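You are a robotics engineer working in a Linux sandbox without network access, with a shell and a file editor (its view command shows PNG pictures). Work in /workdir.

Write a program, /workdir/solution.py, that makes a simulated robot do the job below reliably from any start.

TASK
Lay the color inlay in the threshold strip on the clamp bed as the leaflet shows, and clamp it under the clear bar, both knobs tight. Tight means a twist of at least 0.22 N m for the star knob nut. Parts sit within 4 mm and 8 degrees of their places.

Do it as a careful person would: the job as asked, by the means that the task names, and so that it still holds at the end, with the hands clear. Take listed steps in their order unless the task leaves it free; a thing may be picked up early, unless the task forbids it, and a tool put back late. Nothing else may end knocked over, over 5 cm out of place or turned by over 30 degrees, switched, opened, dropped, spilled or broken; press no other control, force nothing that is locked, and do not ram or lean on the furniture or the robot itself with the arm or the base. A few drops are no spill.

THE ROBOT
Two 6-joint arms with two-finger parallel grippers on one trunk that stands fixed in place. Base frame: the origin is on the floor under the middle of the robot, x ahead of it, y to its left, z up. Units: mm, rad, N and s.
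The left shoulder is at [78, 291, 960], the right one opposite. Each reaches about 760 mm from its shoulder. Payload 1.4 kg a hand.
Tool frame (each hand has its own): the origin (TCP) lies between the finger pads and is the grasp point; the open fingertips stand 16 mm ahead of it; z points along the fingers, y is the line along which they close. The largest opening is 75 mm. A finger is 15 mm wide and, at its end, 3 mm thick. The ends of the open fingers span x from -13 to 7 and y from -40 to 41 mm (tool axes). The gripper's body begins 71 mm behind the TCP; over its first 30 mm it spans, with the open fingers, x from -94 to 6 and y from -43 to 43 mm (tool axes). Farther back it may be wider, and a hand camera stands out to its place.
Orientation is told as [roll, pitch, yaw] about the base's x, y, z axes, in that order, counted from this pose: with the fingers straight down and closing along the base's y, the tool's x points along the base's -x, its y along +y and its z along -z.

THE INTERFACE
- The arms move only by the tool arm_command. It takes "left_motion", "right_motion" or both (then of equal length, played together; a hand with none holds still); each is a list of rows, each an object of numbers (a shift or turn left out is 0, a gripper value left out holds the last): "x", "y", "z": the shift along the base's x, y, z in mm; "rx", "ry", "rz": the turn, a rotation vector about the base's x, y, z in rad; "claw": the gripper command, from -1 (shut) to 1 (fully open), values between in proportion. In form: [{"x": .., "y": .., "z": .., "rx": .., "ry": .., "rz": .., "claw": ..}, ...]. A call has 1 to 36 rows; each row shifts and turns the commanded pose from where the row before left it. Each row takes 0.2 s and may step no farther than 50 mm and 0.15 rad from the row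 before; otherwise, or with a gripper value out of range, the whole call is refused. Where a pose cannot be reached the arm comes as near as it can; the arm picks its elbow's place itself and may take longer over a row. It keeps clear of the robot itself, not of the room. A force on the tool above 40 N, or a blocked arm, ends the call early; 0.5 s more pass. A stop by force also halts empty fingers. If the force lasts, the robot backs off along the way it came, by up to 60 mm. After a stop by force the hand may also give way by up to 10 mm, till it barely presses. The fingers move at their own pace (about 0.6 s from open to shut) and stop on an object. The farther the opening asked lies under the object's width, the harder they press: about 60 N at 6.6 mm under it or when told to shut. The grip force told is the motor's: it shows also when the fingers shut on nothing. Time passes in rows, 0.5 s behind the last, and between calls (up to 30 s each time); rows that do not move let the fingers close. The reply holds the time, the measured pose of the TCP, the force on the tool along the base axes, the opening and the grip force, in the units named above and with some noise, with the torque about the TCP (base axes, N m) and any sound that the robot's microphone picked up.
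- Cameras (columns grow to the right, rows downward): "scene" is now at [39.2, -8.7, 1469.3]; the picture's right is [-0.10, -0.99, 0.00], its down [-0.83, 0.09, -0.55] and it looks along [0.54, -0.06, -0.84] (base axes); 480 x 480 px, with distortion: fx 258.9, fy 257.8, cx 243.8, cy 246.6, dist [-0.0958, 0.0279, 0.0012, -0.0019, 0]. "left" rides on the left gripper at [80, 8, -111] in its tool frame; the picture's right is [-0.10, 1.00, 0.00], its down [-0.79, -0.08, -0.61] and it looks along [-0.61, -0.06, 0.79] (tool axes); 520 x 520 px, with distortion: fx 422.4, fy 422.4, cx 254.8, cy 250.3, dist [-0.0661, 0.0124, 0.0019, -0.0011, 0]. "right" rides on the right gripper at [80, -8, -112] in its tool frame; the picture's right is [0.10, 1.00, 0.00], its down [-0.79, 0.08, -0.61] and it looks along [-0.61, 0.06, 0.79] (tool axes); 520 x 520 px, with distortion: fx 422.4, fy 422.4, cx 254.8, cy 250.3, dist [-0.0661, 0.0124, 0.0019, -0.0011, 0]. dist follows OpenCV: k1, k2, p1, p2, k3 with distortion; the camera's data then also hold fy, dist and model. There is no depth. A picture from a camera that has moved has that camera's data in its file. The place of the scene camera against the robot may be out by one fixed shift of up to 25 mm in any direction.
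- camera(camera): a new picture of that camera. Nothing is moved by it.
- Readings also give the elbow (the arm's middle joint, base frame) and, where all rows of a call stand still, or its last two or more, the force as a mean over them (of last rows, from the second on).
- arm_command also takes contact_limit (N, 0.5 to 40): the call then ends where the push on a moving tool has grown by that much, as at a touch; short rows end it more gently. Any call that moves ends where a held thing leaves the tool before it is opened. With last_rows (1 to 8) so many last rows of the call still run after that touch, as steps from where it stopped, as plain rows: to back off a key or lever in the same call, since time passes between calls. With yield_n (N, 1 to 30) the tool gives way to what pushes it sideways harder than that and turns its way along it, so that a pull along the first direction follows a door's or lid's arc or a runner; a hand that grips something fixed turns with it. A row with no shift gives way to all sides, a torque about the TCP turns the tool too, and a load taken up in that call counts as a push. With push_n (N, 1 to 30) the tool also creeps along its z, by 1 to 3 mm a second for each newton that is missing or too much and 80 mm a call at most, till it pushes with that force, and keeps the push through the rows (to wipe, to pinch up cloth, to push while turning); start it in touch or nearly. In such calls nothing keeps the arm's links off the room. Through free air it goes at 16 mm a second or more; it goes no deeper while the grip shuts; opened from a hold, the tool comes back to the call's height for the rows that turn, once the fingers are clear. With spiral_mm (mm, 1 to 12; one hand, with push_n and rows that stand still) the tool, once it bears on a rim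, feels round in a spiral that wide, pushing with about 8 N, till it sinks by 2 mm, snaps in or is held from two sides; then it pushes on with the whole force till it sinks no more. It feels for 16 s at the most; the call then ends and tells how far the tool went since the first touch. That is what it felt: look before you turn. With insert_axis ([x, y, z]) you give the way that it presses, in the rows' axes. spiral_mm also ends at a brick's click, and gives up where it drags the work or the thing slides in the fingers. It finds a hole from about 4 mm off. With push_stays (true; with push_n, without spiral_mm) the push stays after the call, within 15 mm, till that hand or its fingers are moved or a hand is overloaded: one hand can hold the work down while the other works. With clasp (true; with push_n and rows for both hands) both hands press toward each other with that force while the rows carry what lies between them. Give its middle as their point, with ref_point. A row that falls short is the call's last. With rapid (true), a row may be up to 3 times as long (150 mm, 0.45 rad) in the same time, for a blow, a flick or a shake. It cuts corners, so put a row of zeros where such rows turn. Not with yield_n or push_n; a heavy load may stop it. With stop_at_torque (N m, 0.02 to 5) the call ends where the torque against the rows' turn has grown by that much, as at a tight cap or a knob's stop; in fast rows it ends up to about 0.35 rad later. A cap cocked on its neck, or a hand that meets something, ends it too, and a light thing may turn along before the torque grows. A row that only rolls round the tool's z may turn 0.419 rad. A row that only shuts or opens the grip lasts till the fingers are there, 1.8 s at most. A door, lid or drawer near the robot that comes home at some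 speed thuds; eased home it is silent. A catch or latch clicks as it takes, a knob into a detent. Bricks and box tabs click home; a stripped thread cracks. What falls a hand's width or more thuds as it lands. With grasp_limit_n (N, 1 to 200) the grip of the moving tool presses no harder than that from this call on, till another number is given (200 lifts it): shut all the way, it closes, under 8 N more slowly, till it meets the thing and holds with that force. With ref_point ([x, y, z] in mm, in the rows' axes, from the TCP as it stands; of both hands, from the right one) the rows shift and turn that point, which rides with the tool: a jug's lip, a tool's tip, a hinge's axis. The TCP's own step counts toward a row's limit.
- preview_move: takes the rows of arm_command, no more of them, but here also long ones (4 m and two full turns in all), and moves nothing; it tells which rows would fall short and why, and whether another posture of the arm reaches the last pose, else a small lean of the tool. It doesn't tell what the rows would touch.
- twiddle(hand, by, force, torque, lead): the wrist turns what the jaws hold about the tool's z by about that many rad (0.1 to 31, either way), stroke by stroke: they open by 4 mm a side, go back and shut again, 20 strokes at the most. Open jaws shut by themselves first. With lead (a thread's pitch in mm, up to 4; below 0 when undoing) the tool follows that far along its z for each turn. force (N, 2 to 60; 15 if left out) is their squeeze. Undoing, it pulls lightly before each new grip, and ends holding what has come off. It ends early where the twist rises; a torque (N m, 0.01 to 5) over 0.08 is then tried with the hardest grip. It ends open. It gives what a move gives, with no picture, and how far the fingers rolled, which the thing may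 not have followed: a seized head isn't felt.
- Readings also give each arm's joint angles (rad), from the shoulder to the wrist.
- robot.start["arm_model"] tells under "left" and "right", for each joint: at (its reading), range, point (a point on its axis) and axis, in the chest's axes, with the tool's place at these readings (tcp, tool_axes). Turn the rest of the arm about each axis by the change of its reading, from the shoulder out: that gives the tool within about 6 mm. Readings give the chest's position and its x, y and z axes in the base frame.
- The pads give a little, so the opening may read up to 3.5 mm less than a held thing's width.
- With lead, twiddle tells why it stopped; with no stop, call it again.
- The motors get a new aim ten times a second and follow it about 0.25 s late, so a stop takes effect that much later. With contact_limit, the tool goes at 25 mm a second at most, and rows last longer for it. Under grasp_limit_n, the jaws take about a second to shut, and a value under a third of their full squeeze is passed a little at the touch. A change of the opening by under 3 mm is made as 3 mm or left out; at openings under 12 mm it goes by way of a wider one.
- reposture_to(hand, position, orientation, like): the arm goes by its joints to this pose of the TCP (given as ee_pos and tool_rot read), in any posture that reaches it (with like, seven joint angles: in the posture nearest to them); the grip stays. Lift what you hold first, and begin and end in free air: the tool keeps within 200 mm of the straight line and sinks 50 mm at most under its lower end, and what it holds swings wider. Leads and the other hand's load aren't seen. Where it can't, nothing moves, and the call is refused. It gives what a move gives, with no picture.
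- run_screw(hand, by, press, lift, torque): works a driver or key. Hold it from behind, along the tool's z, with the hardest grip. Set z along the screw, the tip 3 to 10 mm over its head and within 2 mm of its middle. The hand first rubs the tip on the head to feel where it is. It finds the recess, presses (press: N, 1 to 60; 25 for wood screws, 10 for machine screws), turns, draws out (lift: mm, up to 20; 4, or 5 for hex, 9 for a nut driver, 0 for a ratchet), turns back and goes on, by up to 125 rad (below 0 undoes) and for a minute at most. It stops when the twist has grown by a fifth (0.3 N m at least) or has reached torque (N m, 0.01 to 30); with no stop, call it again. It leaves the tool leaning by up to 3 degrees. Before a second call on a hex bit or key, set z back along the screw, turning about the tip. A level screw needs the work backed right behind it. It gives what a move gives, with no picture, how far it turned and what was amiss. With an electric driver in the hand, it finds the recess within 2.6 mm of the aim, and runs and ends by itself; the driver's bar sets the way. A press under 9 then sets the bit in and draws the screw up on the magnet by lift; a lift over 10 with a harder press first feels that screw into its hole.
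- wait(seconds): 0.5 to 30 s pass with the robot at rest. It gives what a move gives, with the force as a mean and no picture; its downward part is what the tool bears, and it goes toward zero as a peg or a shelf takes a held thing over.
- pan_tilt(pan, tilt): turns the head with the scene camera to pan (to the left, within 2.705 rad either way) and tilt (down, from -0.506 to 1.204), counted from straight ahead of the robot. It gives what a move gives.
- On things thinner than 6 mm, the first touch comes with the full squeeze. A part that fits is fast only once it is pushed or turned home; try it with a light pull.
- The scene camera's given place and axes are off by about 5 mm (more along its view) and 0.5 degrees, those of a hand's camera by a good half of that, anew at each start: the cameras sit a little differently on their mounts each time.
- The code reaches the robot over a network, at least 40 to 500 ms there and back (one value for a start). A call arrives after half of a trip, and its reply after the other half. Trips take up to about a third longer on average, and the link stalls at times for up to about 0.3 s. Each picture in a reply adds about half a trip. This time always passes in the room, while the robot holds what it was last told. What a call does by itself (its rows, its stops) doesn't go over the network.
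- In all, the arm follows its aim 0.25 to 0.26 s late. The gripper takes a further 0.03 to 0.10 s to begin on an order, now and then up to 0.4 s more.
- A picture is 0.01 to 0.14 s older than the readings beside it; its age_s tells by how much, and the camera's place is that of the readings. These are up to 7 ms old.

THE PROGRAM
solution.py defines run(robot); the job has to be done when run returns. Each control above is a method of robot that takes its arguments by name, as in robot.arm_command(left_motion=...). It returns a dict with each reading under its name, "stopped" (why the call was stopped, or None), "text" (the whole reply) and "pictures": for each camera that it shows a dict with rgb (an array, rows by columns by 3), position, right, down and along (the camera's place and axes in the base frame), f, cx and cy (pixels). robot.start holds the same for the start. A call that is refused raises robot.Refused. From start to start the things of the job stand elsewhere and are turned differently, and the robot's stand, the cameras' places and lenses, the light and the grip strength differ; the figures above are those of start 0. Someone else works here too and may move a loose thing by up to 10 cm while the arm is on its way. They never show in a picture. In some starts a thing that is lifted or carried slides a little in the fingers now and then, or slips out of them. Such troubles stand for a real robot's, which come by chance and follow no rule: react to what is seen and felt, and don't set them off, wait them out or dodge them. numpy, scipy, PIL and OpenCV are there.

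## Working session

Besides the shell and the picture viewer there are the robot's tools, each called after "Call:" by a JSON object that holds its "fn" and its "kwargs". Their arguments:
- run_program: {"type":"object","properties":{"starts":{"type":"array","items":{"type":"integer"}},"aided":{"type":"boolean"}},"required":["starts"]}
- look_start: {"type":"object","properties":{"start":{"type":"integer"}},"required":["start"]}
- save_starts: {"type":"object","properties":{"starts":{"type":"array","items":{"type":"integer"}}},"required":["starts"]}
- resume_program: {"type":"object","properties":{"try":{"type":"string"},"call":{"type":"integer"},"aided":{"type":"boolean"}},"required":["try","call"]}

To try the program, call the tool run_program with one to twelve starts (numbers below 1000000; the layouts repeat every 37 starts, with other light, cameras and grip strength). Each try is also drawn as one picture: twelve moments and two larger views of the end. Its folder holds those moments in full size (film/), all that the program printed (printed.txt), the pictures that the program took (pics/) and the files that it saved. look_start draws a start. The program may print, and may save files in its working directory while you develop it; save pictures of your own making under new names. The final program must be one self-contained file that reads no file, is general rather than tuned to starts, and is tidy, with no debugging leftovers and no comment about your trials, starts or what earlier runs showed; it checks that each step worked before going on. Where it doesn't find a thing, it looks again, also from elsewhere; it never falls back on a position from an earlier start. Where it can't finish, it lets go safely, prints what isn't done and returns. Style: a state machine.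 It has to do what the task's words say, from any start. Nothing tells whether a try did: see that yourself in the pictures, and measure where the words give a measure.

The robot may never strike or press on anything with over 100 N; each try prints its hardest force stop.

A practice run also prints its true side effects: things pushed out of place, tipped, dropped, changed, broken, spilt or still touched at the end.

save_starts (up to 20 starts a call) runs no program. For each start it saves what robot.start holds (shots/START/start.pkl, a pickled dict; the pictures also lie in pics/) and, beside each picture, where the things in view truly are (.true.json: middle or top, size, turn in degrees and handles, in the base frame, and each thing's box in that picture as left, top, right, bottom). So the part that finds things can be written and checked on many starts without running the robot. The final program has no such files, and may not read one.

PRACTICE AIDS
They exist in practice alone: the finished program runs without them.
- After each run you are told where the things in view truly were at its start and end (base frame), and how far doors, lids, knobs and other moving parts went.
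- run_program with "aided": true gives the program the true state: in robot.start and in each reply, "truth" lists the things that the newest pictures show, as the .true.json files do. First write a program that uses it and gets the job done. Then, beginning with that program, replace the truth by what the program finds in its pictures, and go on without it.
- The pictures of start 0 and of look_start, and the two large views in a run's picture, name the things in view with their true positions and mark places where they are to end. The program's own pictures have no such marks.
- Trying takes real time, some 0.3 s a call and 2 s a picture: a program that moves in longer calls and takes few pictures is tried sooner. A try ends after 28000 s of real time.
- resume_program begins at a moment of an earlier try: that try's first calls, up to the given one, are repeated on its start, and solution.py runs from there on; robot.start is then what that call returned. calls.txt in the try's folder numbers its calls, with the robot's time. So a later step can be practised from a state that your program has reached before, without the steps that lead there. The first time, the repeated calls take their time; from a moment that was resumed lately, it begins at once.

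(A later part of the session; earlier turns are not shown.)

```bash
cd /workdir && cat src/20_arm.py src/40_things.py
```

```text
# ----------------------------------------------------------------- the arms

UPPER_ARM, FOREARM, FOREARM_BEND = 264.0, math.hypot(245, 60), math.atan2(60, 245)
SHOULDER_LINK, WRIST_LINK = 20.0, 74.0
TCP_FROM_WRIST = np.array([43.8, 0.0, 166.3])
JOINT_LOW = np.array([-2.583, -1.536, 0.035, -1.536, 0.035, -2.059])
JOINT_HIGH = np.array([3.019, 2.059, 2.7, 1.536, 3.107, 2.059])
FRICTION = np.array([2.8, 7.0, 3.5, 4.5, 4.5, 4.0]) / 1000
MOST_SAG = np.array([20.0, 50.0, 50.0, 80.0, 80.0, 80.0]) / 1000
STIFFNESS = np.array([80.0, 80.0, 80.0, 10.0, 10.0, 10.0]) * 1000
FULL_OPENING = 75.0
UNMODELLED = np.diag(np.array([0.4, 0.4, 0.4, 0.001, 0.001, 0.001]) ** 2)


class Setback(Exception):
    """A step did not work out; the state machine decides how to go on."""


def shoulder(side):
    return np.array([60.0, -300.0 * side, 960.0])


def forward(side, q):
    """Tool poses in the base frame for joint angles q (the six that move)."""
    swing, lift, elbow, wrist, sideways, roll = np.moveaxis(q, -1, 0)
    tip, fore = lift + elbow + wrist - math.pi, lift + elbow - FOREARM_BEND
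    out = SHOULDER_LINK + UPPER_ARM * np.sin(lift) + FOREARM * np.sin(fore) - WRIST_LINK * np.sin(tip)
    up = UPPER_ARM * np.cos(lift) + FOREARM * np.cos(fore) - WRIST_LINK * np.cos(tip)
    R = rot_z(side * swing) @ rot_y(tip) @ rot_x(side * (math.pi / 2 - sideways)) @ rot_z(-side * roll)
    R = R @ FINGERS_DOWN
    p = np.stack([out * np.cos(swing), side * out * np.sin(swing), up], axis=-1)
    return pose(p + shoulder(side) + R @ TCP_FROM_WRIST, R)


def backward(side, T):
    """Joint angles for tool poses, and how far the elbow is from stretched out, in mm."""
    w = T[..., :3, 3] - T[..., :3, :3] @ TCP_FROM_WRIST - shoulder(side)
    swing = np.arctan2(w[..., 1], w[..., 0])
    R = rot_z(-swing) @ T[..., :3, :3]
    tip, sideways = np.arctan2(-R[..., 0, 2], -R[..., 2, 2]), np.arcsin(np.clip(R[..., 1, 2], -1, 1))
    R = rot_x(-sideways) @ rot_y(-tip) @ R @ FINGERS_DOWN
    out = np.hypot(w[..., 0], w[..., 1]) - SHOULDER_LINK + WRIST_LINK * np.sin(tip)
    up = w[..., 2] + WRIST_LINK * np.cos(tip)
    span = np.hypot(out, up)
    bend = np.arccos(np.clip((span ** 2 - UPPER_ARM ** 2 - FOREARM ** 2) / (2 * UPPER_ARM * FOREARM), -1, 1))
    lift = np.arctan2(out, up) - np.arctan2(FOREARM * np.sin(bend), UPPER_ARM + FOREARM * np.cos(bend))
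    elbow = bend + FOREARM_BEND
    roll = -side * np.arctan2(R[..., 1, 0], R[..., 0, 0])
    q = [side * swing, lift, elbow, tip + math.pi - lift - elbow, math.pi / 2 - side * sideways, roll]
    return np.stack(q, axis=-1), UPPER_ARM + FOREARM - span


def gravity_torques(side, q):
    """Rough torques of the arm's own weight on its joints, in N m."""
    swing, lift, elbow, wrist, sideways, roll = np.moveaxis(q, -1, 0)
    tip = lift + elbow + wrist - math.pi
    upper, fore = UPPER_ARM * np.sin(lift), FOREARM * np.sin(lift + elbow - FOREARM_BEND)
    bent = rot_y(tip) @ rot_x(side * (math.pi / 2 - sideways))
    R = bent @ rot_z(-side * roll) @ FINGERS_DOWN
    hand = R @ np.array([20.0, 0.0, 60.0])
    moment = np.cross(hand, -0.9 * UP)
    at_wrist = 0.9 * hand[..., 0] - 1.15 * WRIST_LINK * np.sin(tip)
    at_elbow = at_wrist + 2.0 * fore
    torques = [0 * swing, at_elbow + 3.3 * upper, at_elbow, at_wrist,
               -side * (moment * bent[..., 0]).sum(-1), side * (moment * R[..., 2]).sum(-1)]
    return np.stack(torques, axis=-1) / 102


class Calibration:
    """Where a hand truly is on the bench, given its joint readings; learnt from pictures.

    The unknowns are the joints' zero errors, their sag under load and their play, small
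    displacements of the arm's foot and of the hand on the wrist, and a smooth drift of the hand's
    place with the posture, which is largest where the elbow is nearly straight.
    """

    ZERO, SAG, PLAY, FOOT, FLANGE, DRIFT = (slice(6 * k, 6 * k + 6 if k < 5 else None) for k in range(6))
    SPREAD = np.r_[[0.03] * 6, 1e-6, 0.003, 0.003, 0.015, 0.02, 0.02, 0.002, [0.0007] * 5,
                   [18.0] * 3, [0.012] * 3, [1.0] * 3, [0.004] * 3,
                   np.outer([1.5] * 6 + [0], [1, 1, 1]).ravel() + np.r_[[0] * 18, 6, 1, 2]]

    def __init__(self, side, base):
        self.side, self.base = side, base
        self.x = np.zeros(len(self.SPREAD))
        self.covariance = np.diag(self.SPREAD ** 2)
        self.sightings = []
        self.slack = np.zeros(6)
        self.last_miss = np.eye(4)

    def moved(self, change):
        """Follows each joint through its play, from -1 to 1."""
        self.slack = np.clip(self.slack + change / 0.004, -1, 1)

    def modelled(self, q, slack, x):
        straight = np.logaddexp(0, (0.98 - q[..., 2:3]) / 0.04) * 0.1
        shapes = np.concatenate([q - (0.2, 0.8, 1.0, 1.1, 1.57, 0.0), straight], axis=-1) * (1, 1, 1, 1, 1, 0.3, 1)
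        drift = (shapes[..., None] * x[..., self.DRIFT].reshape(*x.shape[:-1], 7, 3)).sum(axis=-2)
        true = q + x[..., self.ZERO] + x[..., self.SAG] * gravity_torques(self.side, q) + x[..., self.PLAY] * slack
        T = shifted(forward(self.side, true), (rot_z(self.side * q[..., 0]) @ drift[..., None])[..., 0])
        foot = pose(shoulder(self.side))
        return self.base @ nudged(foot, x[..., self.FOOT]) @ inverse(foot) @ T @ nudged(np.eye(4), x[..., self.FLANGE])

    def slopes(self, q, slack):
        steps = self.SPREAD * 1e-3
        T = self.modelled(q[:, None], slack[:, None], self.x + np.diag(steps))
        return np.swapaxes(offset(T, self.modelled(q, slack, self.x)[:, None]), 1, 2) / steps

    def tool(self, q):
        return self.modelled(q, self.slack, self.x) @ self.last_miss

    def joints(self, T, margin=0.08):
        """The readings at which the tool is truly at T, and whether the arm gets there with a margin to its stops."""
        told = inverse(self.base) @ T
        for _ in range(4):
            q, spare = backward(self.side, told)
            told = forward(self.side, q) @ inverse(self.tool(q)) @ T
        q, spare = backward(self.side, told)
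        inside = np.all((q > JOINT_LOW + margin) & (q < JOINT_HIGH - margin), axis=-1)
        return q, inside & (spare > 0.5 + 40 * margin)

    def noise(self, J):
        loose = J[..., self.ZERO] * (0.0015, 0.0005, 0.0005, 0.0015, 0.0012, 0.0012)
        return loose @ np.swapaxes(loose, -1, -2) + UNMODELLED

    def doubt(self, q):
        J = self.slopes(q[None], self.slack[None])[0]
        return J @ self.covariance @ J.T + self.noise(J)

    def learn(self, q, T, information):
        """Takes in that the tool was seen at T."""
        noise = self.noise(self.slopes(q[None], self.slack[None])[0])
        weight = np.linalg.inv(np.eye(6) + information @ noise) @ information
        self.sightings.append((q, self.slack, T, (weight + weight.T) / 2))
        Q, slack, seen, W = (np.array(column) for column in zip(*self.sightings[-120:]))
        prior = np.diag(self.SPREAD ** -2.0)
        for _ in range(3):
            J, e = self.slopes(Q, slack), offset(self.modelled(Q, slack, self.x), seen)
            trust = 1 / (1 + np.einsum("ni,nij,nj->n", e, W, e) / 40)
            JW = np.swapaxes(J, 1, 2) @ W * trust[:, None, None]
            self.covariance = np.linalg.inv(prior + (JW @ J).sum(axis=0))
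            self.x = self.x - self.covariance @ (prior @ self.x + np.einsum("naj,nj->a", JW, e))
        self.last_miss = inverse(self.modelled(q, self.slack, self.x)) @ T


def between(a, b, shares):
    return np.add(a, np.outer(shares, np.subtract(b, a)))


def eased(count):
    """Shares of a way for count rows, with a gentle start and end."""
    speed = np.minimum(1, np.minimum(np.arange(1, count + 1), np.arange(count, 0, -1)) / 3)
    return np.cumsum(speed) / speed.sum()


class Lag:
    """By how much each joint stays behind its aim, learnt from the moves through free air.

    There is a sag that changes slowly with posture and load, and a drag against the way that the
    joint last went, which grows up to the joint's friction.
    """

    def __init__(self):
        self.sag, self.friction, self.drag = np.zeros(6), FRICTION, np.zeros(6)
        self.covariance = np.array([np.diag([0.003, friction / 2]) ** 2 for friction in FRICTION])

    def follow(self, change):
        self.drag = np.clip(self.drag + change, -self.friction, self.friction)
        self.covariance[:, 0, 0] += 2e-5 * abs(change).max()

    def load_changed(self):
        self.covariance[:, 0, 0] += 0.015 ** 2

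    def unload(self):
        self.sag = np.zeros(6)
        self.load_changed()

    def learn(self, lag):
        share = self.drag / self.friction
        slope = np.c_[np.ones(6), share]
        spread = (self.covariance * slope[:, None]).sum(axis=2)
        gain = spread / ((spread * slope).sum(axis=1, keepdims=True) + 0.002 ** 2)
        self.covariance -= gain[:, :, None] * spread[:, None]
        self.covariance += np.diag([0.0008, 0.0002]) ** 2
        sag, friction = gain.T * (lag - self.sag - self.drag)
        self.sag = np.clip(self.sag + sag, -MOST_SAG, MOST_SAG)
        self.friction = np.clip(self.friction + friction, FRICTION / 3, FRICTION * 3)
        self.drag = share * self.friction


class Stopped(Setback):
    """The robot ended a move early."""


def play(parts, rest=1, opening=None, **options):
    """Sends one arm, or both together, through their aims, which are joint angles."""
    motions = {arm.name + "_motion": arm.rows(aims, rest) for arm, aims in parts.items()}
    for rows in motions.values():
        if opening is not None:
            rows[0]["claw"] = float(np.clip(2 * opening / FULL_OPENING - 1, -1, 1))
    for first in range(0, len(rows), 36):
        some = {name: rows[first:first + 36] for name, rows in motions.items()}
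        reply = next(iter(parts)).robot.arm_command(**some, **options)
        for arm in parts:
            arm.read(reply)
        if reply["stopped"] or "hand out of reach" in reply["text"]:
            for arm in parts:
                arm.aim, arm.lag.drag = arm.q, np.zeros(6)
                arm.lag.load_changed()
            raise Stopped(f"a move was {reply['stopped'] or 'cut short'}")


class Arm:
    """Moves one arm through true poses on the bench, making up for the lag of its joints."""

    def __init__(self, robot, name):
        self.robot, self.name = robot, name
        self.side = 1 if name == "right" else -1
        self.model, self.lag = Calibration(self.side, np.eye(4)), Lag()
        self.q = np.delete(robot.start[name + "_joint angles"], 2)
        self.read(robot.start)
        self.aim = self.q
        self.told_mount = inverse(forward(self.side, self.q)) @ View(robot.start["pictures"][name]).told
        self.mount = self.told_mount
        self.held = self.in_hand = None

    def read(self, reply):
        R = Rotation.from_euler("xyz", reply[self.name + "_tool_rot"]).as_matrix()
        q = backward(self.side, pose(reply[self.name + "_ee_pos"], R @ FINGERS_DOWN))[0]
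        self.model.moved(q - self.q)
        self.q = q
        self.opening = float(reply[self.name + "_grip_width"])
        self.moment = np.array(reply[self.name + "_moment"], float)
        trace(self, reply)  #dbg

    @property
    def tool(self):
        return self.model.tool(self.q)

    def joints(self, poses):
        """Joint angles for true poses; where the arm falls just short of one, the hand leans out a little."""
        places, q, reached = poses[..., :3, 3], 0.0, np.zeros(poses.shape[:-2], bool)
        axes = unit(np.cross(places - apply(self.model.base, shoulder(self.side)), UP))
        for lean in degrees(0, 6, 0.5):
            leaning, reachable = self.model.joints(pose(places, rot_exp(lean * axes) @ poses[..., :3, :3]), 0.0)
            q, reached = np.where(reached[..., None], q, leaning), reached | reachable
            if reached.all():
                return q
        raise Setback(f"the {self.name} arm does not reach there")

    def rows(self, aims, rest):
        """The rows of a call that goes through the aims, which are joint angles, and then stands still."""
        aims = np.array([self.aim, *aims, *[aims[-1] if len(aims) else self.aim] * rest])
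        for change in np.diff(aims, axis=0):
            self.lag.follow(change)
        self.aim, poses = aims[-1], forward(self.side, aims)
        return [dict(zip(("x", "y", "z", "rx", "ry", "rz"), map(float, step))) for step in offset(poses[1:], poses[:-1])]

    def play(self, aims, rest=1, opening=None, **options):
        play({self: aims}, rest, opening, **options)

    def sampled(self, way, step):
        """As few points on way(shares), a curve of joint angles, as the step in mm allows."""
        for count in itertools.count(2):
            aims = way(np.r_[0, eased(count)])
            x = offset(forward(self.side, aims[1:]), forward(self.side, aims[:-1]))
            if np.linalg.norm(x[:, :3], axis=1).max() < step and np.linalg.norm(x[:, 3:], axis=1).max() < min(0.12, step / 80):
                return aims[1:]

    def sweep(self, way, step=42.0, opening=None):
        self.play(self.sampled(way, step), 2, opening)
        self.lag.learn(self.aim - self.q)

    def slopes(self, q):
        """How the fingertips shift and turn with each joint."""
        tips = forward(self.side, q + 1e-5 * np.eye(7, 6)) @ pose(FINGER_LENGTH * UP)
        return offset(tips[:6], tips[6]) / 1e-5

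    def way_to(self, T, step, force=(0, 0, 0)):
        """Aims that take up the joints' friction and then lead to the true pose T, to push there with a force."""
        end = self.joints(T)
        drag = self.lag.friction * np.clip((end - self.q) / 0.002, -1, 1)
        start = self.aim - self.lag.drag + drag
        end = end + self.lag.sag + drag + self.slopes(end)[:, :3] @ force / STIFFNESS
        return [start, *self.sampled(lambda shares: between(start, end, shares), step)]

    def move(self, T, step=6.0, opening=None):
        """A short, fine move through free air."""
        self.play(self.way_to(T, step), 1, opening)
        self.lag.learn(self.aim - self.q)
        log("     move", show(offset(self.tool, T)), "sag", self.lag.sag * 1000, self.lag.friction * 1000)  #dbg

    def settle(self, T, within=0.7, axes=(1, 1, 0.5), tries=4):
        for _ in range(tries):
            self.move(T)
            error = offset(self.tool, T)
            if np.linalg.norm(error[:3] * axes) < within and np.linalg.norm(error[3:]) < 0.012:
                return
        if np.linalg.norm(error[:3]) > 6:
            self.lag.unload()
            raise Setback(f"something is in the way of the {self.name} hand")

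    def press(self, T, force=(0, 0, 0), step=3.0):
        """Heads for T, where the hand is to meet something and push on it; returns how far it ends from T."""
        self.play(self.way_to(T, step, force), 2)
        log("     press", show(offset(self.tool, T)))  #dbg
        return offset(self.tool, T)

    def way_along(self, poses, forces):
        """Aims that lead the tool through true poses, a row for each, pushing with one force or one for each."""
        joints = self.joints(poses)
        drags = self.lag.friction * np.clip(np.gradient(joints, axis=0) / 0.002, -1, 1)
        forces = np.broadcast_to(forces, (len(joints), 3))
        return joints + self.lag.sag + drags + [self.slopes(q)[:, :3] @ f / STIFFNESS for q, f in zip(joints, forces)]

    def follow(self, poses, forces=(0, 0, 0), rest=1, **options):
        self.play(self.way_along(poses, forces), rest, **options)

    def relax(self, opening=None, down=0.0):
        """Takes all strain but a downward force out of the joints, so that the hand stays put when it then lets go."""
        aim = self.q + self.lag.sag - down * self.slopes(self.q)[:, 2] / STIFFNESS
        self.play(between(self.aim, aim, (0.5, 1)))
        self.lag.drag = np.zeros(6)
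        if opening is not None:
            self.play([], opening=opening, grasp_limit_n=200)

    def set_opening(self, opening, force=200):
        self.play([], opening=opening, grasp_limit_n=force)
        self.play([], rest=2)


# ----------------------------------------------------------------- the things of the job
# The bench frame has the base's axes, and its origin on the board under the middle of the bed.
# Each thing's own frame has its length along x and its origin in the middle of its underside.

BOARD_HEIGHT, TABLE = 752.0, -12.0
BED_TOP, STUD_TOP, STUD_PLACE, STUD_RADIUS = 20.0, 60.3, 152.3, 4.0
STRIP_SIZE, GROOVE_SIZE = (264.0, 56.0, 12.0), (241.4, 30.6, 3.0)
GROOVE_FLOOR = STRIP_SIZE[2] - GROOVE_SIZE[2]
BAR_SIZE = (336.0, 34.0, 12.0)
PIECE_WIDTH, PIECE_HEIGHT, JOINT = 29.6, 12.1, 0.2
SLACK = GROOVE_SIZE[0] - 240 + 20 * JOINT
KNOB_HEIGHT, HUB_HEIGHT, HUB_RADIUS, LOBE_RADIUS, PITCH = 23.0, 11.3, 9.7, 19.4, 1.25
ACROSS = pose(R=rot_z(-math.pi / 2))
HALF_TURN = pose(R=rot_z(math.pi))

BED = Solid(box(92.5, 340.8, 3.4, BED_TOP - 1.8), 4.0, fillet=1.8)
BOARD = Solid(np.add(box(310.0, 800.0, TABLE, 0.0), (-20, 0, 0)), 6.0)
PINS = [Solid(lathe([(4, BED_TOP), (4, BED_TOP + 4.5), (2, BED_TOP + 7.8)], centre), 1.5)
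        for centre in [(0, 136.9), (0, -136.9), *itertools.product((-32.7, 32.7), (-95.2, 95.2))]]
STUDS = [Solid(lathe([(STUD_RADIUS, BED_TOP), (STUD_RADIUS, STUD_TOP - 1.5), (3, STUD_TOP)], (0, y)), 2.0)
         for y in (STUD_PLACE, -STUD_PLACE)]

# The leaflet's pattern, in the order of laying: for the left half of the groove, each piece's
# middle and the ends of its far and near sides. The right half is the same, turned half round.
PATTERN = [
    ("black", -105, (-15, 15), (-15, 3)),
    ("pink", -84, (-6, 18), (-18, 6)),
    ("green", -60, (-6, 6), (-18, 18)),
    ("brown", -36, (-18, 18), (-6, 6)),
    ("blue", -12, (-6, 18), (-18, 6)),
]

# Hues of level faces against the board's wood, and what is added on a side, over wood or table.
HUES = {
    "wood": (0, 0, -0.1), "shaded wood": (0.04, -0.12, -0.9), "table": (-0.15, 0.23, -0.15),
    "orange": (0.55, -0.4, -0.5), "white": (-0.13, 0.22, 0.3), "black": (-0.11, 0.21, -0.8),
    "pink": (0.1, 0.19, 0.0), "green": (-0.27, -0.12, -0.12), "brown": (0.2, -0.02, -0.45),
    "blue": (-0.36, 0.46, -0.26),
}
SHADES = np.array([(0.15, -0.2, -0.85), (0.02, -0.03, -0.85)])
HUE_WEIGHTS = np.array([1.0, 1.0, 0.3])


Jaw = collections.namedtuple("Jaw", "axis centre half_height shifts skews fit_to_lay")


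class Kind:
    """The shape and colour of a loose part, the ways in which it can lie and the ways to grip it."""

    def __init__(self, name, colour, solids, downs, period, jaws, force):
        self.name, self.colour, self.solids, self.period = name, colour, solids, period
        self.jaws, self.force = jaws, force
        self.corners = np.vstack([solid.corners for solid in solids])
        self.height = self.corners[:, 2].max()
        self.radius = np.linalg.norm(self.corners[:, :2], axis=1).max()
        self.long, self.middle = self.radius > 50, self.height / 2 * UP
        self.rim = np.vstack([self.corners, *(solid.points for solid in solids)])
        self.surface = np.vstack([self.corners[::1 + len(self.corners) // 20], self.rim[len(self.corners)::3]])
        self.edged = solids
        turns = np.cross(downs, -UP) + (1e-9, 0, 0)
        self.rests = rot_exp(unit(turns) * np.arccos(unit(downs) @ -UP)[:, None])
        ups = self.rests[:, 2]
        self.crowns = self.middle + 0.9 * ups * (ups @ (self.corners - self.middle).T).max(axis=1, keepdims=True)

    def likeness(self, colours, wood):
        """From 0 to 1, how well the colours suit some face of this kind."""
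        off, misfits = (hues(colours) - wood - HUES[self.colour]) * HUE_WEIGHTS, []
        for shade in SHADES * HUE_WEIGHTS:
            depth = np.clip(off @ shade / (shade @ shade), -0.2, 1.3)
            misfits.append(((off - depth[..., None] * shade) ** 2).sum(-1))
        return np.exp(-(np.minimum(*misfits) / 0.17 ** 2) ** 2)


class Piece(Kind):
    def __init__(self, colour, middle, far, near):
        half, level = PIECE_WIDTH / 2, PIECE_HEIGHT / 2
        outline = np.array([(far[0], half), (far[1], half), (near[1], -half), (near[0], -half)], float)
        outline[:, 0] += JOINT * np.array([1, -1, -1, 1])
        sides = unit((np.roll(outline, -1, axis=0) - outline) @ [(0, 1, 0), (-1, 0, 0)])
        period = math.pi if far[0] == -near[1] else math.tau
        centre = np.r_[max(far[0], near[0]) + min(far[1], near[1]), 0, 2 * level] / 2
        jaws = [Jaw(sides[0], centre, level, (-2.5, 0, 2.5), (0, 12, -12, 22, -22), True),
                Jaw(UP, centre, 12, (0,), (0, 15, -15, 30, -30), False)]
        # Slanted sides would squeeze out of a grip, unless one pad lies flat and the other on the corner opposite.
        for k in (1,) if period == math.pi else (1, 3):
            depths = (outline[k] - outline) @ sides[k, :2]
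            across = np.r_[outline[depths.argmax()], 0] + depths.max() / 2 * sides[k]
            jaws.append(Jaw(sides[k], 0.8 * across * (period > math.pi) + level * UP, level, (0,), (0, 12, -12), False))
        same_turned_over = far[0] == -far[1] and near[0] == -near[1]
        solid = Solid(prism(outline, 0, PIECE_HEIGHT), 3.0)
        super().__init__(colour + " piece", colour, [solid], [-UP, *[UP] * (not same_turned_over), *sides], period, jaws, 14)
        self.own_gap = (GROOVE_SIZE[0] - 240) / 2 + 2 * JOINT * (middle + 120) / 24
        seat = pose((middle - self.own_gap, 0, GROOVE_FLOOR))
        self.seats = [seat, HALF_TURN @ seat]
        self.slant = (far[0] - near[0]) / (2 * half)


class Knob(Kind):
    def __init__(self):
        turns = degrees(-20, 20, 8)
        lobe = (LOBE_RADIUS - 1.9 + 1.9 * np.cos(6 * turns))[:, None] * np.stack([np.cos(turns), np.sin(turns)], axis=1)
        pair = np.array(prism([*lobe, *-lobe], HUB_HEIGHT, KNOB_HEIGHT - 1.1))
        star = [Solid(pair @ rot_z(turn), 4.0, beyond=16.3) for turn in degrees(0, 120, 60)]
        hub = Solid(lathe([(HUB_RADIUS, 0), (HUB_RADIUS, KNOB_HEIGHT)], sides=12), 30.0)
        jaws = [Jaw(rot_z(turn)[:, 0], (HUB_HEIGHT + 2) * UP, 6, (0,), (0, 12, -12), True) for turn in degrees(30, 150, 60)]
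        downs = [-UP, UP, (0, 1, 0), (0, 0.88, -0.47)]
        super().__init__("knob", "black", [*star, hub], downs, math.pi / 3, jaws, 20)
        self.edged = star


class Slab(Kind):
    def __init__(self, name, colour, size, skews):
        jaws = [Jaw(np.eye(3)[1], size[2] / 2 * UP, size[2] / 2, np.arange(-120, 121, 20), skews, True)]
        super().__init__(name, colour, [Solid(box(*size[:2], 0, size[2]), 3.0)], [-UP], math.pi, jaws, 60)
        self.size = size


class Strip(Slab):
    def __init__(self):
        super().__init__("strip", "white", STRIP_SIZE, (0, 8, -8))
        (length, width, height), (long, wide, _) = STRIP_SIZE, GROOVE_SIZE
        rims = [np.add(box(length, (width - wide) / 2, 0, height), (0, k * (width + wide) / 4, 0)) for k in (1, -1)]
        rims += [np.add(box((length - long) / 2, width, 0, height), (k * (length + long) / 4, 0, 0)) for k in (1, -1)]
        self.edged = [self.solids[0], Solid(box(long, wide, GROOVE_FLOOR, height), 3.1).hollowed()]
        self.solids = [Solid(corners, 1e3) for corners in (box(length, width, 0, GROOVE_FLOOR), *rims)]


def inward_of(seat):
    """The way from a seat toward the middle of the groove, in the strip's frame."""
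    return -np.sign(seat[0, 3]) * np.eye(3)[0]


class Thing:
    """A loose part, with its pose on the bench where that is known.

    A laid piece has a seat in the strip's frame, as far out in the groove as it can get. It was last
    seen inward of that by a gap; with its kind's own gap, it is just where the leaflet shows it.
    """

    def __init__(self, kind):
        self.kind, self.T, self.last_place, self.laid = kind, None, None, False
        self.seat, self.gap = np.eye(4), 0.0

    def forget(self):
        if self.T is not None:
            self.last_place = self.middle
        self.T, self.laid = None, False

    @property
    def middle(self):
        return apply(self.T, self.kind.middle)

    @property
    def in_strip(self):
        return shifted(self.seat, max(self.gap, 0) * inward_of(self.seat))


PIECES = [Piece(*row) for row in PATTERN]
KNOB, STRIP, BAR = Knob(), Strip(), Slab("bar", None, BAR_SIZE, range(-30, 31, 6))

# One finger, with y counted outward from its pad.
FINGER_OUTER = np.array([[5.64, 3.22, 13.17], [5.84, 7.55, -11.96], [6.13, 24.87, -53.99]])
FINGER_INNER = np.array([[-7.49, -0.52, 12.38], [-51.3, 2.24, -35.8]])
FINGER_TIP = np.array([[4.22, 0.21, 16.97], [4.92, 2.03, 18.02]])
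FINGER_LENGTH, FINGER_EDGE, HEEL = 17.0, 6.0, (-93.0, 0.0, -54.0)


def both_fingers(points, opening):
    points = np.asarray(points, float) + (0, opening / 2, 0)
    return points, points * (1, -1, 1)
```

```bash
cd /workdir && cat src/55_find.py
```

```text
# ----------------------------------------------------------------- finding loose parts

BOARD_LOW, BOARD_HIGH = np.array([-175.0, -400.0]), np.array([135.0, 400.0])
ROOM_LOW, ROOM_HIGH = np.array([-225.0, -540.0]), np.array([245.0, 540.0])
BARE_WOOD = np.array([(x, y, 0) for x in range(-170, 131, 10) for y in range(-395, 396, 10) if abs(x) > 65 or abs(y) > 190])
TURNS = degrees(0, 337.5, 22.5)
SHIFTS = np.array([(u, v) for u in range(-14, 15) for v in range(-14, 15) if (u + v) % 2 == 0 and math.hypot(u, v) < 14.5])
TIPS = np.radians([0 * UP, *(tip * axis for tip in (-42, -26, -11, 11, 26, 42) for axis in np.eye(3)[:2])])
MAP_CELL = 3.0


def off_board(points):
    """How far points lie outside the board's outline, below zero inside."""
    return np.maximum(BOARD_LOW - points[..., :2], points[..., :2] - BOARD_HIGH).max(axis=-1)


def nearest_edge(point):
    """The way out over the edge of the board that is nearest to the point."""
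    k = np.argmax(np.r_[BOARD_LOW - point[:2], point[:2] - BOARD_HIGH])
    return np.eye(3)[k % 2] * (1 if k > 1 else -1)


def unrest(kind, T):
    """By how many mm a pose fails to be one of rest on the board, on the table or leaning from one to the other."""
    cloud = apply(T, kind.rim)
    outside, z = off_board(cloud), cloud[..., 2]
    to_board = np.where(z < 0, np.maximum(outside, z), np.hypot(np.maximum(outside, 0), z)).min(axis=-1)
    to_table = z.min(axis=-1) - TABLE
    level = (T[..., None, 2, :3] * kind.rests[:, 2]).sum(-1).max(axis=-1) > 0.9995
    overhang = np.maximum(off_board(T[..., :3, 3] + T[..., :3, :3] @ kind.middle), 0)
    lying = np.minimum(np.hypot(to_board, overhang), np.hypot(to_table, np.minimum(to_board, 0)))
    return np.where(level, lying, np.hypot(to_board, to_table))


def lyings(kind, point, rests, yaws, tips):
    """Poses in which the kind might rest with its middle over the point.

    It tips about the board's edge, or a piece about one of its own two edges that face out most.
    """
    outside, near = off_board(point), kind.radius + 12
    ways = [(0, 0.0, 0)] * int(outside < near) + [(0, TABLE, 0)] * int(outside > -near)
    ways += [(tip, TABLE, hinge) for tip in tips for hinge in range(3 if kind in PIECES else 1) if abs(outside) < near]
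    rest, yaw, way = grid(rests, yaws, range(len(ways)))
    tip, level, hinge = np.array(ways)[way].T
    R, out = rot_z(yaw) @ kind.rests[rest], nearest_edge(point)
    faces = kind.solids[0].planes[:, :3] @ np.swapaxes(R, 1, 2)
    own = faces[np.arange(len(R)), np.argsort(faces @ out, axis=1)[np.arange(len(R)), -hinge.astype(int)]]
    R = rot_exp(tip[:, None] * unit(np.cross(UP, np.where(hinge[:, None] > 0, own, out)))) @ R
    p = point - R @ kind.middle
    p[:, 2] = level - (R[:, 2] @ kind.corners.T).min(axis=1)
    keep = (hinge == 0) | (abs(own @ out - 0.8) < 0.185)
    return pose(p, R)[keep], rest[keep]


class Patch:
    """Part of a picture at about a pixel a mm, with a map of the edges that face each way."""

    HALF = 50

    def __init__(self, view, kind, pixel, covers=()):
        self.view, self.kind, self.pixel, self.covers = view, kind, pixel, covers
        self.ray = unit(view.T[:3, :3] @ view.rays([pixel])[0])
        self.scale = view.focal[0] / np.linalg.norm(view.on_level([pixel], 6)[0] - view.T[:3, 3])
        steps = np.arange(-self.HALF, self.HALF + 1.0)
        at = pixel + self.scale * np.stack(np.meshgrid(steps, steps), axis=-1)
        colours = view.sample(at, cv2.GaussianBlur(view.image, (0, 0), 0.6 * self.scale))
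        self.free = view.is_free(at)
        self.like = kind.likeness(colours, view.wood).astype(np.float32)
        down, right = np.gradient(hues(colours) * (2, 2, 1), axis=(0, 1))
        self.maps = []
        for c, s in zip(np.cos(TURNS), np.sin(TURNS)):
            across, along = (np.linalg.norm(a * right + b * down, axis=-1) for a, b in ((c, s), (-s, c)))
            inside = np.roll(self.like, (round(2.6 * s), round(2.6 * c)), axis=(0, 1))
            edge = across - 0.7 * along
            edge = np.clip(1.35 * edge / np.maximum(cv2.dilate(edge, np.ones((3, 3))), 0.13), 0, 1)
            self.maps.append(np.where(self.free, edge * inside, 0.45))
        self.maps = np.array(self.maps, np.float32)

    def aimed(self, T, rest, shifts):
        """The poses slid level so that their crowns show at the shifts from the patch's centre."""
        crown = apply(T, self.kind.crowns[rest][:, None])[:, 0]
        return shifted(T, self.view.on_level(self.pixel + self.scale * shifts, crown[:, 2]) - crown)

    def scores(self, T, shifts):
        """For each pose and shift: the worth of the outline that is found, and its share of the whole."""
        points, tangents, a, b, lengths = (np.vstack([getattr(solid, name) for solid in self.kind.edged])
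                                           for name in ("points", "tangents", "face_a", "face_b", "lengths"))
        sight, up = -self.ray @ T[:, :3, :3], T[:, 2, :3]
        seen_a, seen_b = sight @ a.T > 0.1, sight @ b.T > 0.1
        at, ahead, out = ((self.view.project(apply(T, p)) - self.pixel) / self.scale
                          for p in (points, points + tangents, points + a + b))
        along = ahead - at
        weight = (seen_a | seen_b) * np.linalg.norm(along, axis=-1) * lengths[:, 0] / 4
        weight *= np.where(np.minimum(up @ a.T, up @ b.T) < -0.7, 0.4, 1)
        weight *= np.where(seen_a & seen_b, np.clip(abs(up @ (a - b).T), 0.3, 1) ** 2, 1)
        if self.covers:
            weight *= unhidden(apply(T, points).reshape(-1, 3), self.view.T[:3, 3], self.covers, 0.0, 3.0).reshape(weight.shape)
        if self.kind is KNOB:
            hub_end = (self.view.project(T[:, None, :3, 3]) - self.pixel) / self.scale
            weight *= (np.linalg.norm(at - hub_end, axis=-1) > HUB_RADIUS + 5) | (sight[:, 2:] > 0)
        across = along[..., ::-1] * (1, -1)
        across *= np.sign((across * (out - at)).sum(-1, keepdims=True))
        turn = np.rint(np.arctan2(across[..., 1], across[..., 0]) / TURNS[1]).astype(int) % len(TURNS)
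        size, room = 2 * self.HALF + 1, self.HALF - abs(shifts).max()
        u, v = np.moveaxis(np.clip(np.rint(at), -room, room).astype(int) + self.HALF, -1, 0)
        cells, steps = (turn * size + v) * size + u, shifts @ (1, size)
        found = np.array([w @ self.maps.ravel()[c[:, None] + steps] for w, c in zip(weight.astype(np.float32), cells)])
        whole = weight.sum(axis=1, keepdims=True)
        return found - 0.45 * whole, found / (whole + 1e-6)


def thing_outline(kind, T=None, covers=()):
    """The outline for fit_edges of a loose part, less what the covers hide of it near pose T."""

    def outline(view, eye, reach):
        def alike(inside, outside):
            return kind.likeness(inside, view.wood)

        def tinted(inside, outside):
            return logistic(60 * (view.tint(inside) - view.tint(outside) - 0.03))

        for solid in kind.edged:
            points, tangents, out = edge_points(solid, eye, kind not in (BAR, KNOB) and reach < 5, 0.25 * (kind in PIECES))
            keep = unhidden(points, eye, [(s, np.eye(4)) for s in kind.solids if s is not solid], 0.0, 1.0)
            keep &= unhidden(points, eye, [(s, inverse(T) @ place) for s, place in covers], 1.5, 3.5)
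            yield points[keep], tangents[keep], out[keep], alike if kind.colour else tinted

    return outline


def best_fit(views, kind, starts, doubt, covers, reach):
    """Fits a thing from each starting pose, searching near and far, and keeps the fit that finds most of its outline."""
    fits = [fit_edges(views, T, thing_outline(kind, T, covers), doubt, reaches)
            for T in starts for reaches in ((3, 2, 2), narrowing(reach))]
    return max(fits, key=lambda fit: fit.count * fit.share)


def unhidden(points, eye, covers, margin, lift):
    """Which points eye can see past the covers, once they are lifted a little toward it."""
    keep = np.ones(len(points), bool)
    lifted = points + lift * unit(eye - points)
    for solid, T in covers:
        back = inverse(T)
        keep &= ~solid.hides(apply(back, eye), apply(back, lifted), margin)
    return keep


def resting_doubt(kind, T, reach=3.0):
    """How far off a resting pose may be: little in height and tilt unless it leans."""
    tips = np.full(2, 0.003)
    if (kind.rests[:, 2] @ T[2, :3]).max() < 0.9995:
        tips = 0.5 / kind.radius + 0.025 * abs(np.cross(UP, nearest_edge(T[:3, 3]))[:2])
    return spread(reach, reach, 0.3 + 10 * tips.max(), *tips, reach / kind.radius)


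def match(view, kind, pixel):
    """The best resting pose of a small part near a pixel: its worth, the share of its outline found, the pose."""
    patch, point = Patch(view, kind, pixel), view.on_level([pixel], 6)[0]
    best = (-math.inf, 0.0, None)
    for rests, yaws in (([0], np.arange(0, kind.period, 0.1)), (range(1, len(kind.rests)), degrees(0, 352.5, 7.5))):
        T, rest = lyings(kind, point, rests, yaws, degrees(14, 46, 4))
        T = patch.aimed(T, rest, np.zeros((len(T), 2)))
        misses = unrest(kind, T)
        likely = misses < max(4.5, misses.min() + 1)
        T, rest = T[likely], rest[likely]
        worth = patch.scores(T, SHIFTS)[0]
        T = patch.aimed(T, rest, SHIFTS[worth.argmax(axis=1)])
        worth = worth.max(axis=1) - np.maximum(unrest(kind, T) - 0.5, 0)
        for _ in range(4):
            k = worth.argmax()
            worth[(T[:, :3, :3] * T[k, :3, :3]).sum(axis=(1, 2)) > 2.9] -= 1.0
            worth[k] = -math.inf
            fitted = fit_edges([view], T[k], thing_outline(kind), resting_doubt(kind, T[k]), (3, 2, 2)).T
            value, share = (float(a[0, 0]) for a in patch.scores(fitted[None], np.zeros((1, 2), int)))
            value -= max(unrest(kind, fitted) - 0.5, 0) + 1.5 * (rest[k] > 0)
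            if kind is KNOB and abs(fitted[2, 2]) > 0.7:
                end = view.project(apply(fitted, lathe([(6, KNOB_HEIGHT * (fitted[2, 2] > 0))])))
                value -= 6 * abs(kind.likeness(view.sample(end[None]), view.wood).mean() - (fitted[2, 2] > 0))
            best = max(best, (value, share, fitted), key=lambda found: found[0])
        if best[1] > 0.8 and off_board(point) < -10:
            break
    return best


class Relief:
    """The heights of the bed, of what is laid on it and of the board round it, on a grid of millimetres."""

    LOW, SIZE = np.array([-130, -250]), (260, 500)

    def __init__(self, bodies):
        self.heights = np.zeros(self.SIZE, np.float32)
        for corners in sorted((apply(T, solid.corners) + solid.fillet * UP for solid, T in bodies), key=lambda c: c[:, 2].max()):
            outline = cv2.convexHull(np.int32(16 * (corners[:, :2] - self.LOW)[:, ::-1]))
            cv2.fillConvexPoly(self.heights, outline, float(corners[:, 2].max()), shift=4)
        self.heights = cv2.erode(self.heights, np.ones((5, 5)))

    def afloat(self, points):
        """By how many mm a body with these points fails to touch, or sinks in."""
        cells = np.clip(np.rint(points[..., :2] - self.LOW).astype(int), 0, np.subtract(self.SIZE, 1))
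        return np.maximum(abs((points[..., 2] - self.heights[cells[..., 0], cells[..., 1]]).min(axis=-1)) - 0.5, 0)

    def settled(self, points, T, sight):
        """The nearest pose along the sight at which the points touch."""
        ways = np.arange(-20, 21.0)
        poses = shifted(T, np.outer(ways, sight))
        return poses[np.argmin(self.afloat(apply(poses, points)) + 0.3 * abs(ways))]


def match_perched(view, kind, pixel, relief, covers):
    """Like match, for a small part that lies on the bed or on what is laid there, or leans from one to another."""
    patch, best = Patch(view, kind, pixel, covers), (-math.inf, 0.0, None)
    doubt = spread(3, 3, 1, 0.12, 0.12, 0.15) + np.pad(9 * np.outer(patch.ray, patch.ray), (0, 3))
    for rests in ([0], range(1, len(kind.rests))):
        rest, yaw, tip, level = grid(rests, degrees(0, 352.5, 7.5), range(len(TIPS)), (5, BED_TOP + GROOVE_FLOOR))
        R = rot_exp(TIPS[tip]) @ rot_z(yaw) @ kind.rests[rest]
        T = patch.aimed(pose(np.outer(level - lowest(R, kind.corners), UP), R), rest, np.zeros((len(R), 2)))
        worth = patch.scores(T, SHIFTS)[0]
        T = patch.aimed(T, rest, SHIFTS[worth.argmax(axis=1)])
        for k, depth in itertools.product(np.argsort(4 * np.linalg.norm(TIPS[tip], axis=1) - worth.max(axis=1))[:6], (-10, 0, 10)):
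            fitted = relief.settled(kind.rim, shifted(T[k], depth * patch.ray), patch.ray)
            for reaches in ((4, 3, 2), (3, 2, 2)):
                fitted = fit_edges([view], fitted, thing_outline(kind, fitted, covers), doubt, reaches).T
            value, share = (float(a[0, 0]) for a in patch.scores(fitted[None], np.zeros((1, 2), int)))
            tipped = math.acos(min(kind.rests[rest[k], 2] @ fitted[2, :3], 1))
            high = np.clip(apply(fitted, kind.rim)[:, 2].min() - BED_TOP - GROOVE_FLOOR, 0, 3)
            value -= 1.5 * (rest[k] > 0) + 5 * tipped + 0.8 * high + relief.afloat(apply(fitted, kind.rim))
            log("    perch", rest[k], value, share, apply(fitted, kind.middle), np.degrees(heading(fitted)), np.degrees(tilt(fitted)))  #dbg
            best = max(best, (value, share, fitted), key=lambda found: found[0])
        if best[1] > 0.85:
            break
    return best


def seeds(view):
    """Even patches of the parts' colours, of about a part's size: pairs of colour and middle pixel."""
    smooth = hues(cv2.GaussianBlur(view.image, (0, 0), 1.0)) - view.wood
    names = list(HUES)
    label = np.argmin([(((smooth - HUES[name]) * HUE_WEIGHTS) ** 2).sum(-1) for name in names], axis=0)
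    even = np.linalg.norm(np.gradient(smooth[..., 2]), axis=0) < 0.06
    masks = [(piece.colour, (label == names.index(piece.colour)) & even) for piece in PIECES]
    dark = (label == names.index("black")).astype(np.uint8) & view.free
    hollows = np.zeros_like(dark)
    for contour in cv2.findContours(cv2.morphologyEx(dark, cv2.MORPH_OPEN, np.ones((2, 2), np.uint8)),
                                    cv2.RETR_EXTERNAL, cv2.CHAIN_APPROX_SIMPLE)[0]:
        if len(contour) > 8 and np.ptp(contour, axis=0).max() < 150:
            cv2.fillConvexPoly(hollows, cv2.convexHull(contour), 1)
    found = []
    for colour, mask in masks + [("black", hollows > dark)]:
        mask = cv2.morphologyEx(mask.astype(np.uint8) & view.free, cv2.MORPH_OPEN, np.ones((4, 4), np.uint8))
        _, _, stats, middles = cv2.connectedComponentsWithStats(mask, connectivity=4)
        for (_, _, width, height, area), pixel in zip(stats[1:], middles[1:]):
            point = view.on_level([pixel], 6)[0]
            size = np.linalg.norm(point - view.T[:3, 3]) / view.focal[0]
            inside = np.all(point[:2] > ROOM_LOW) and np.all(point[:2] < ROOM_HIGH)
            if inside and size < 1.25 and area * size ** 2 > 70 and max(width, height) * size < 70:
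                found.append((-area, colour, pixel))
    return [(colour, pixel) for _, colour, pixel in sorted(found, key=lambda seed: seed[0])]


def slab_map(views, kind):
    """A map of the bench from above: above zero where the long part's colour shows, below where it does not."""
    xs, ys = (np.arange(low, high, MAP_CELL) for low, high in zip(ROOM_LOW, ROOM_HIGH))
    cells = np.stack(np.meshgrid(xs, ys, 6.0, indexing="ij"), axis=-1)[:, :, 0]
    votes, weights = 0, 1e-3
    for view in views:
        pixels = view.project(cells)
        colours = view.sample(pixels, cv2.blur(view.image, (3, 3)))
        if kind is BAR:
            shows = abs(view.tint(colours) - 0.135) < 0.09
        else:
            hue = hues(colours) - view.wood
            shows = (np.linalg.norm((hue - HUES["white"])[..., :2], axis=-1) < 0.15) & (hue[..., 2] > 0.06)
            shows &= cells[..., 0] < BOARD_HIGH[0] + 60
        weight = view.is_free(pixels) * (400 / np.linalg.norm(cells - view.T[:3, 3], axis=-1)) ** 4
        votes, weights = votes + weight * (2.0 * shows - 1), weights + weight
    return (votes / weights).astype(np.float32)


def match_slab(views, kind, covers):
    """The resting pose of a long part that shows whole in the pictures taken together, or None."""
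    chart, best = slab_map(views, kind), (0.0, None, None)
    sizes = [np.rint(np.add(kind.size[1::-1], rim) / MAP_CELL / 2).astype(int) * 2 + 1 for rim in (-8, 2, 20)]
    for yaw in degrees(0, 177.5, 2.5):
        kernels = [np.zeros((129, 129), np.float32) for _ in sizes]
        for kernel, size in zip(kernels, sizes):
            corners = cv2.boxPoints(((64, 64), tuple(map(float, size - 1)), -math.degrees(yaw)))
            cv2.fillConvexPoly(kernel, np.int32(16 * corners), 1.0, shift=4)
        ring = kernels[2] - kernels[1]
        score = cv2.filter2D(chart, -1, kernels[0] / kernels[0].sum() - ring / ring.sum(), borderType=cv2.BORDER_CONSTANT)
        if score.max() > best[0]:
            best = (score.max(), yaw, ROOM_LOW + MAP_CELL * np.array(np.unravel_index(score.argmax(), score.shape)))
    log("slab", kind.name, best[0], best[1], best[2])  #dbg
    if best[0] < 0.9:
        return None
    return refit_slab(views, kind, pose([*best[2], 0], rot_z(best[1])), covers, 12, 0.4)


def refit_slab(views, kind, T, covers, reach, least_share):
    """Fits a long part near T in each way that it may rest there; None if it does not show there."""
    best, covers = (least_share, None), [*covers, (BOARD, pose(-2 * UP))]
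    for way in range(3):
        fitted = T
        for reaches, most_unrest in ((narrowing(reach), 13), ((3, 2, 2), 7)):
            poses = lyings(kind, apply(fitted, kind.middle), [0], [heading(fitted)], degrees(3, 45, 0.5))[0]
            poses = poses[np.where(poses[:, 2, 2] < 0.9995, 2, poses[:, 2, 3] < -1) == way]
            if len(poses) == 0 or unrest(kind, poses).min() > most_unrest:
                break
            fitted = poses[unrest(kind, poses).argmin()]
            fit = fit_edges(views, fitted, thing_outline(kind, fitted, covers), resting_doubt(kind, fitted, 6), reaches)
            fitted = fit.T
        else:
            log("  way", way, fit.share, fit.count, float(unrest(kind, fitted)), fitted[:3, 3], np.degrees(tilt(fitted)))  #dbg
            if fit.count > 22:
                best = max(best, (fit.share - 0.03 * unrest(kind, fitted), fitted), key=lambda found: found[0])
    if best[0] < 0.8 and clearance(T, kind.surface, [(BED_SIDES, np.eye(4))]) < 30:
        doubt = in_axes(T[:3, :3], spread(10, 6, 0.7, 0.1, 0.004, 0.03))
        fits = [best_fit(views, kind, [start], doubt, covers, reach) for start in (T, *propped(kind, T, views[-1]))]
        fit = max(fits, key=lambda fit: fit.count * fit.share * (clearance(fit.T, kind.rim, covers) > -3))
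        log("  propped", fit.share, fit.count, fit.T[:3, 3], np.degrees(tilt(fit.T)))  #dbg
        if fit.count > 30:
            best = max(best, (fit.share - 0.15, fit.T), key=lambda found: found[0])
    return best[1]


def propped(kind, T, view):
    """Poses of a long part that show much like T, with an end or a side up on the bed or on the inlay."""
    pixels = view.project(apply(T, kind.middle + np.outer((1, -1), (kind.size[0] / 2, 0, 0))))
    ways = [(levels, 0) for levels in itertools.product((0, BED_TOP, 2 * BED_TOP), repeat=2) if any(levels)]
    for levels, roll in ways + [((BED_TOP / 2.3,) * 2, roll) for roll in (0.65, -0.65)]:
        a, b = view.on_level(pixels, np.add(levels, kind.middle[2]))
        x, y, z = unit(a - b)
        yield pose((a + b) / 2, rot_z(math.atan2(y, x)) @ rot_y(-math.asin(z)) @ rot_x(roll)) @ pose(-kind.middle)
```

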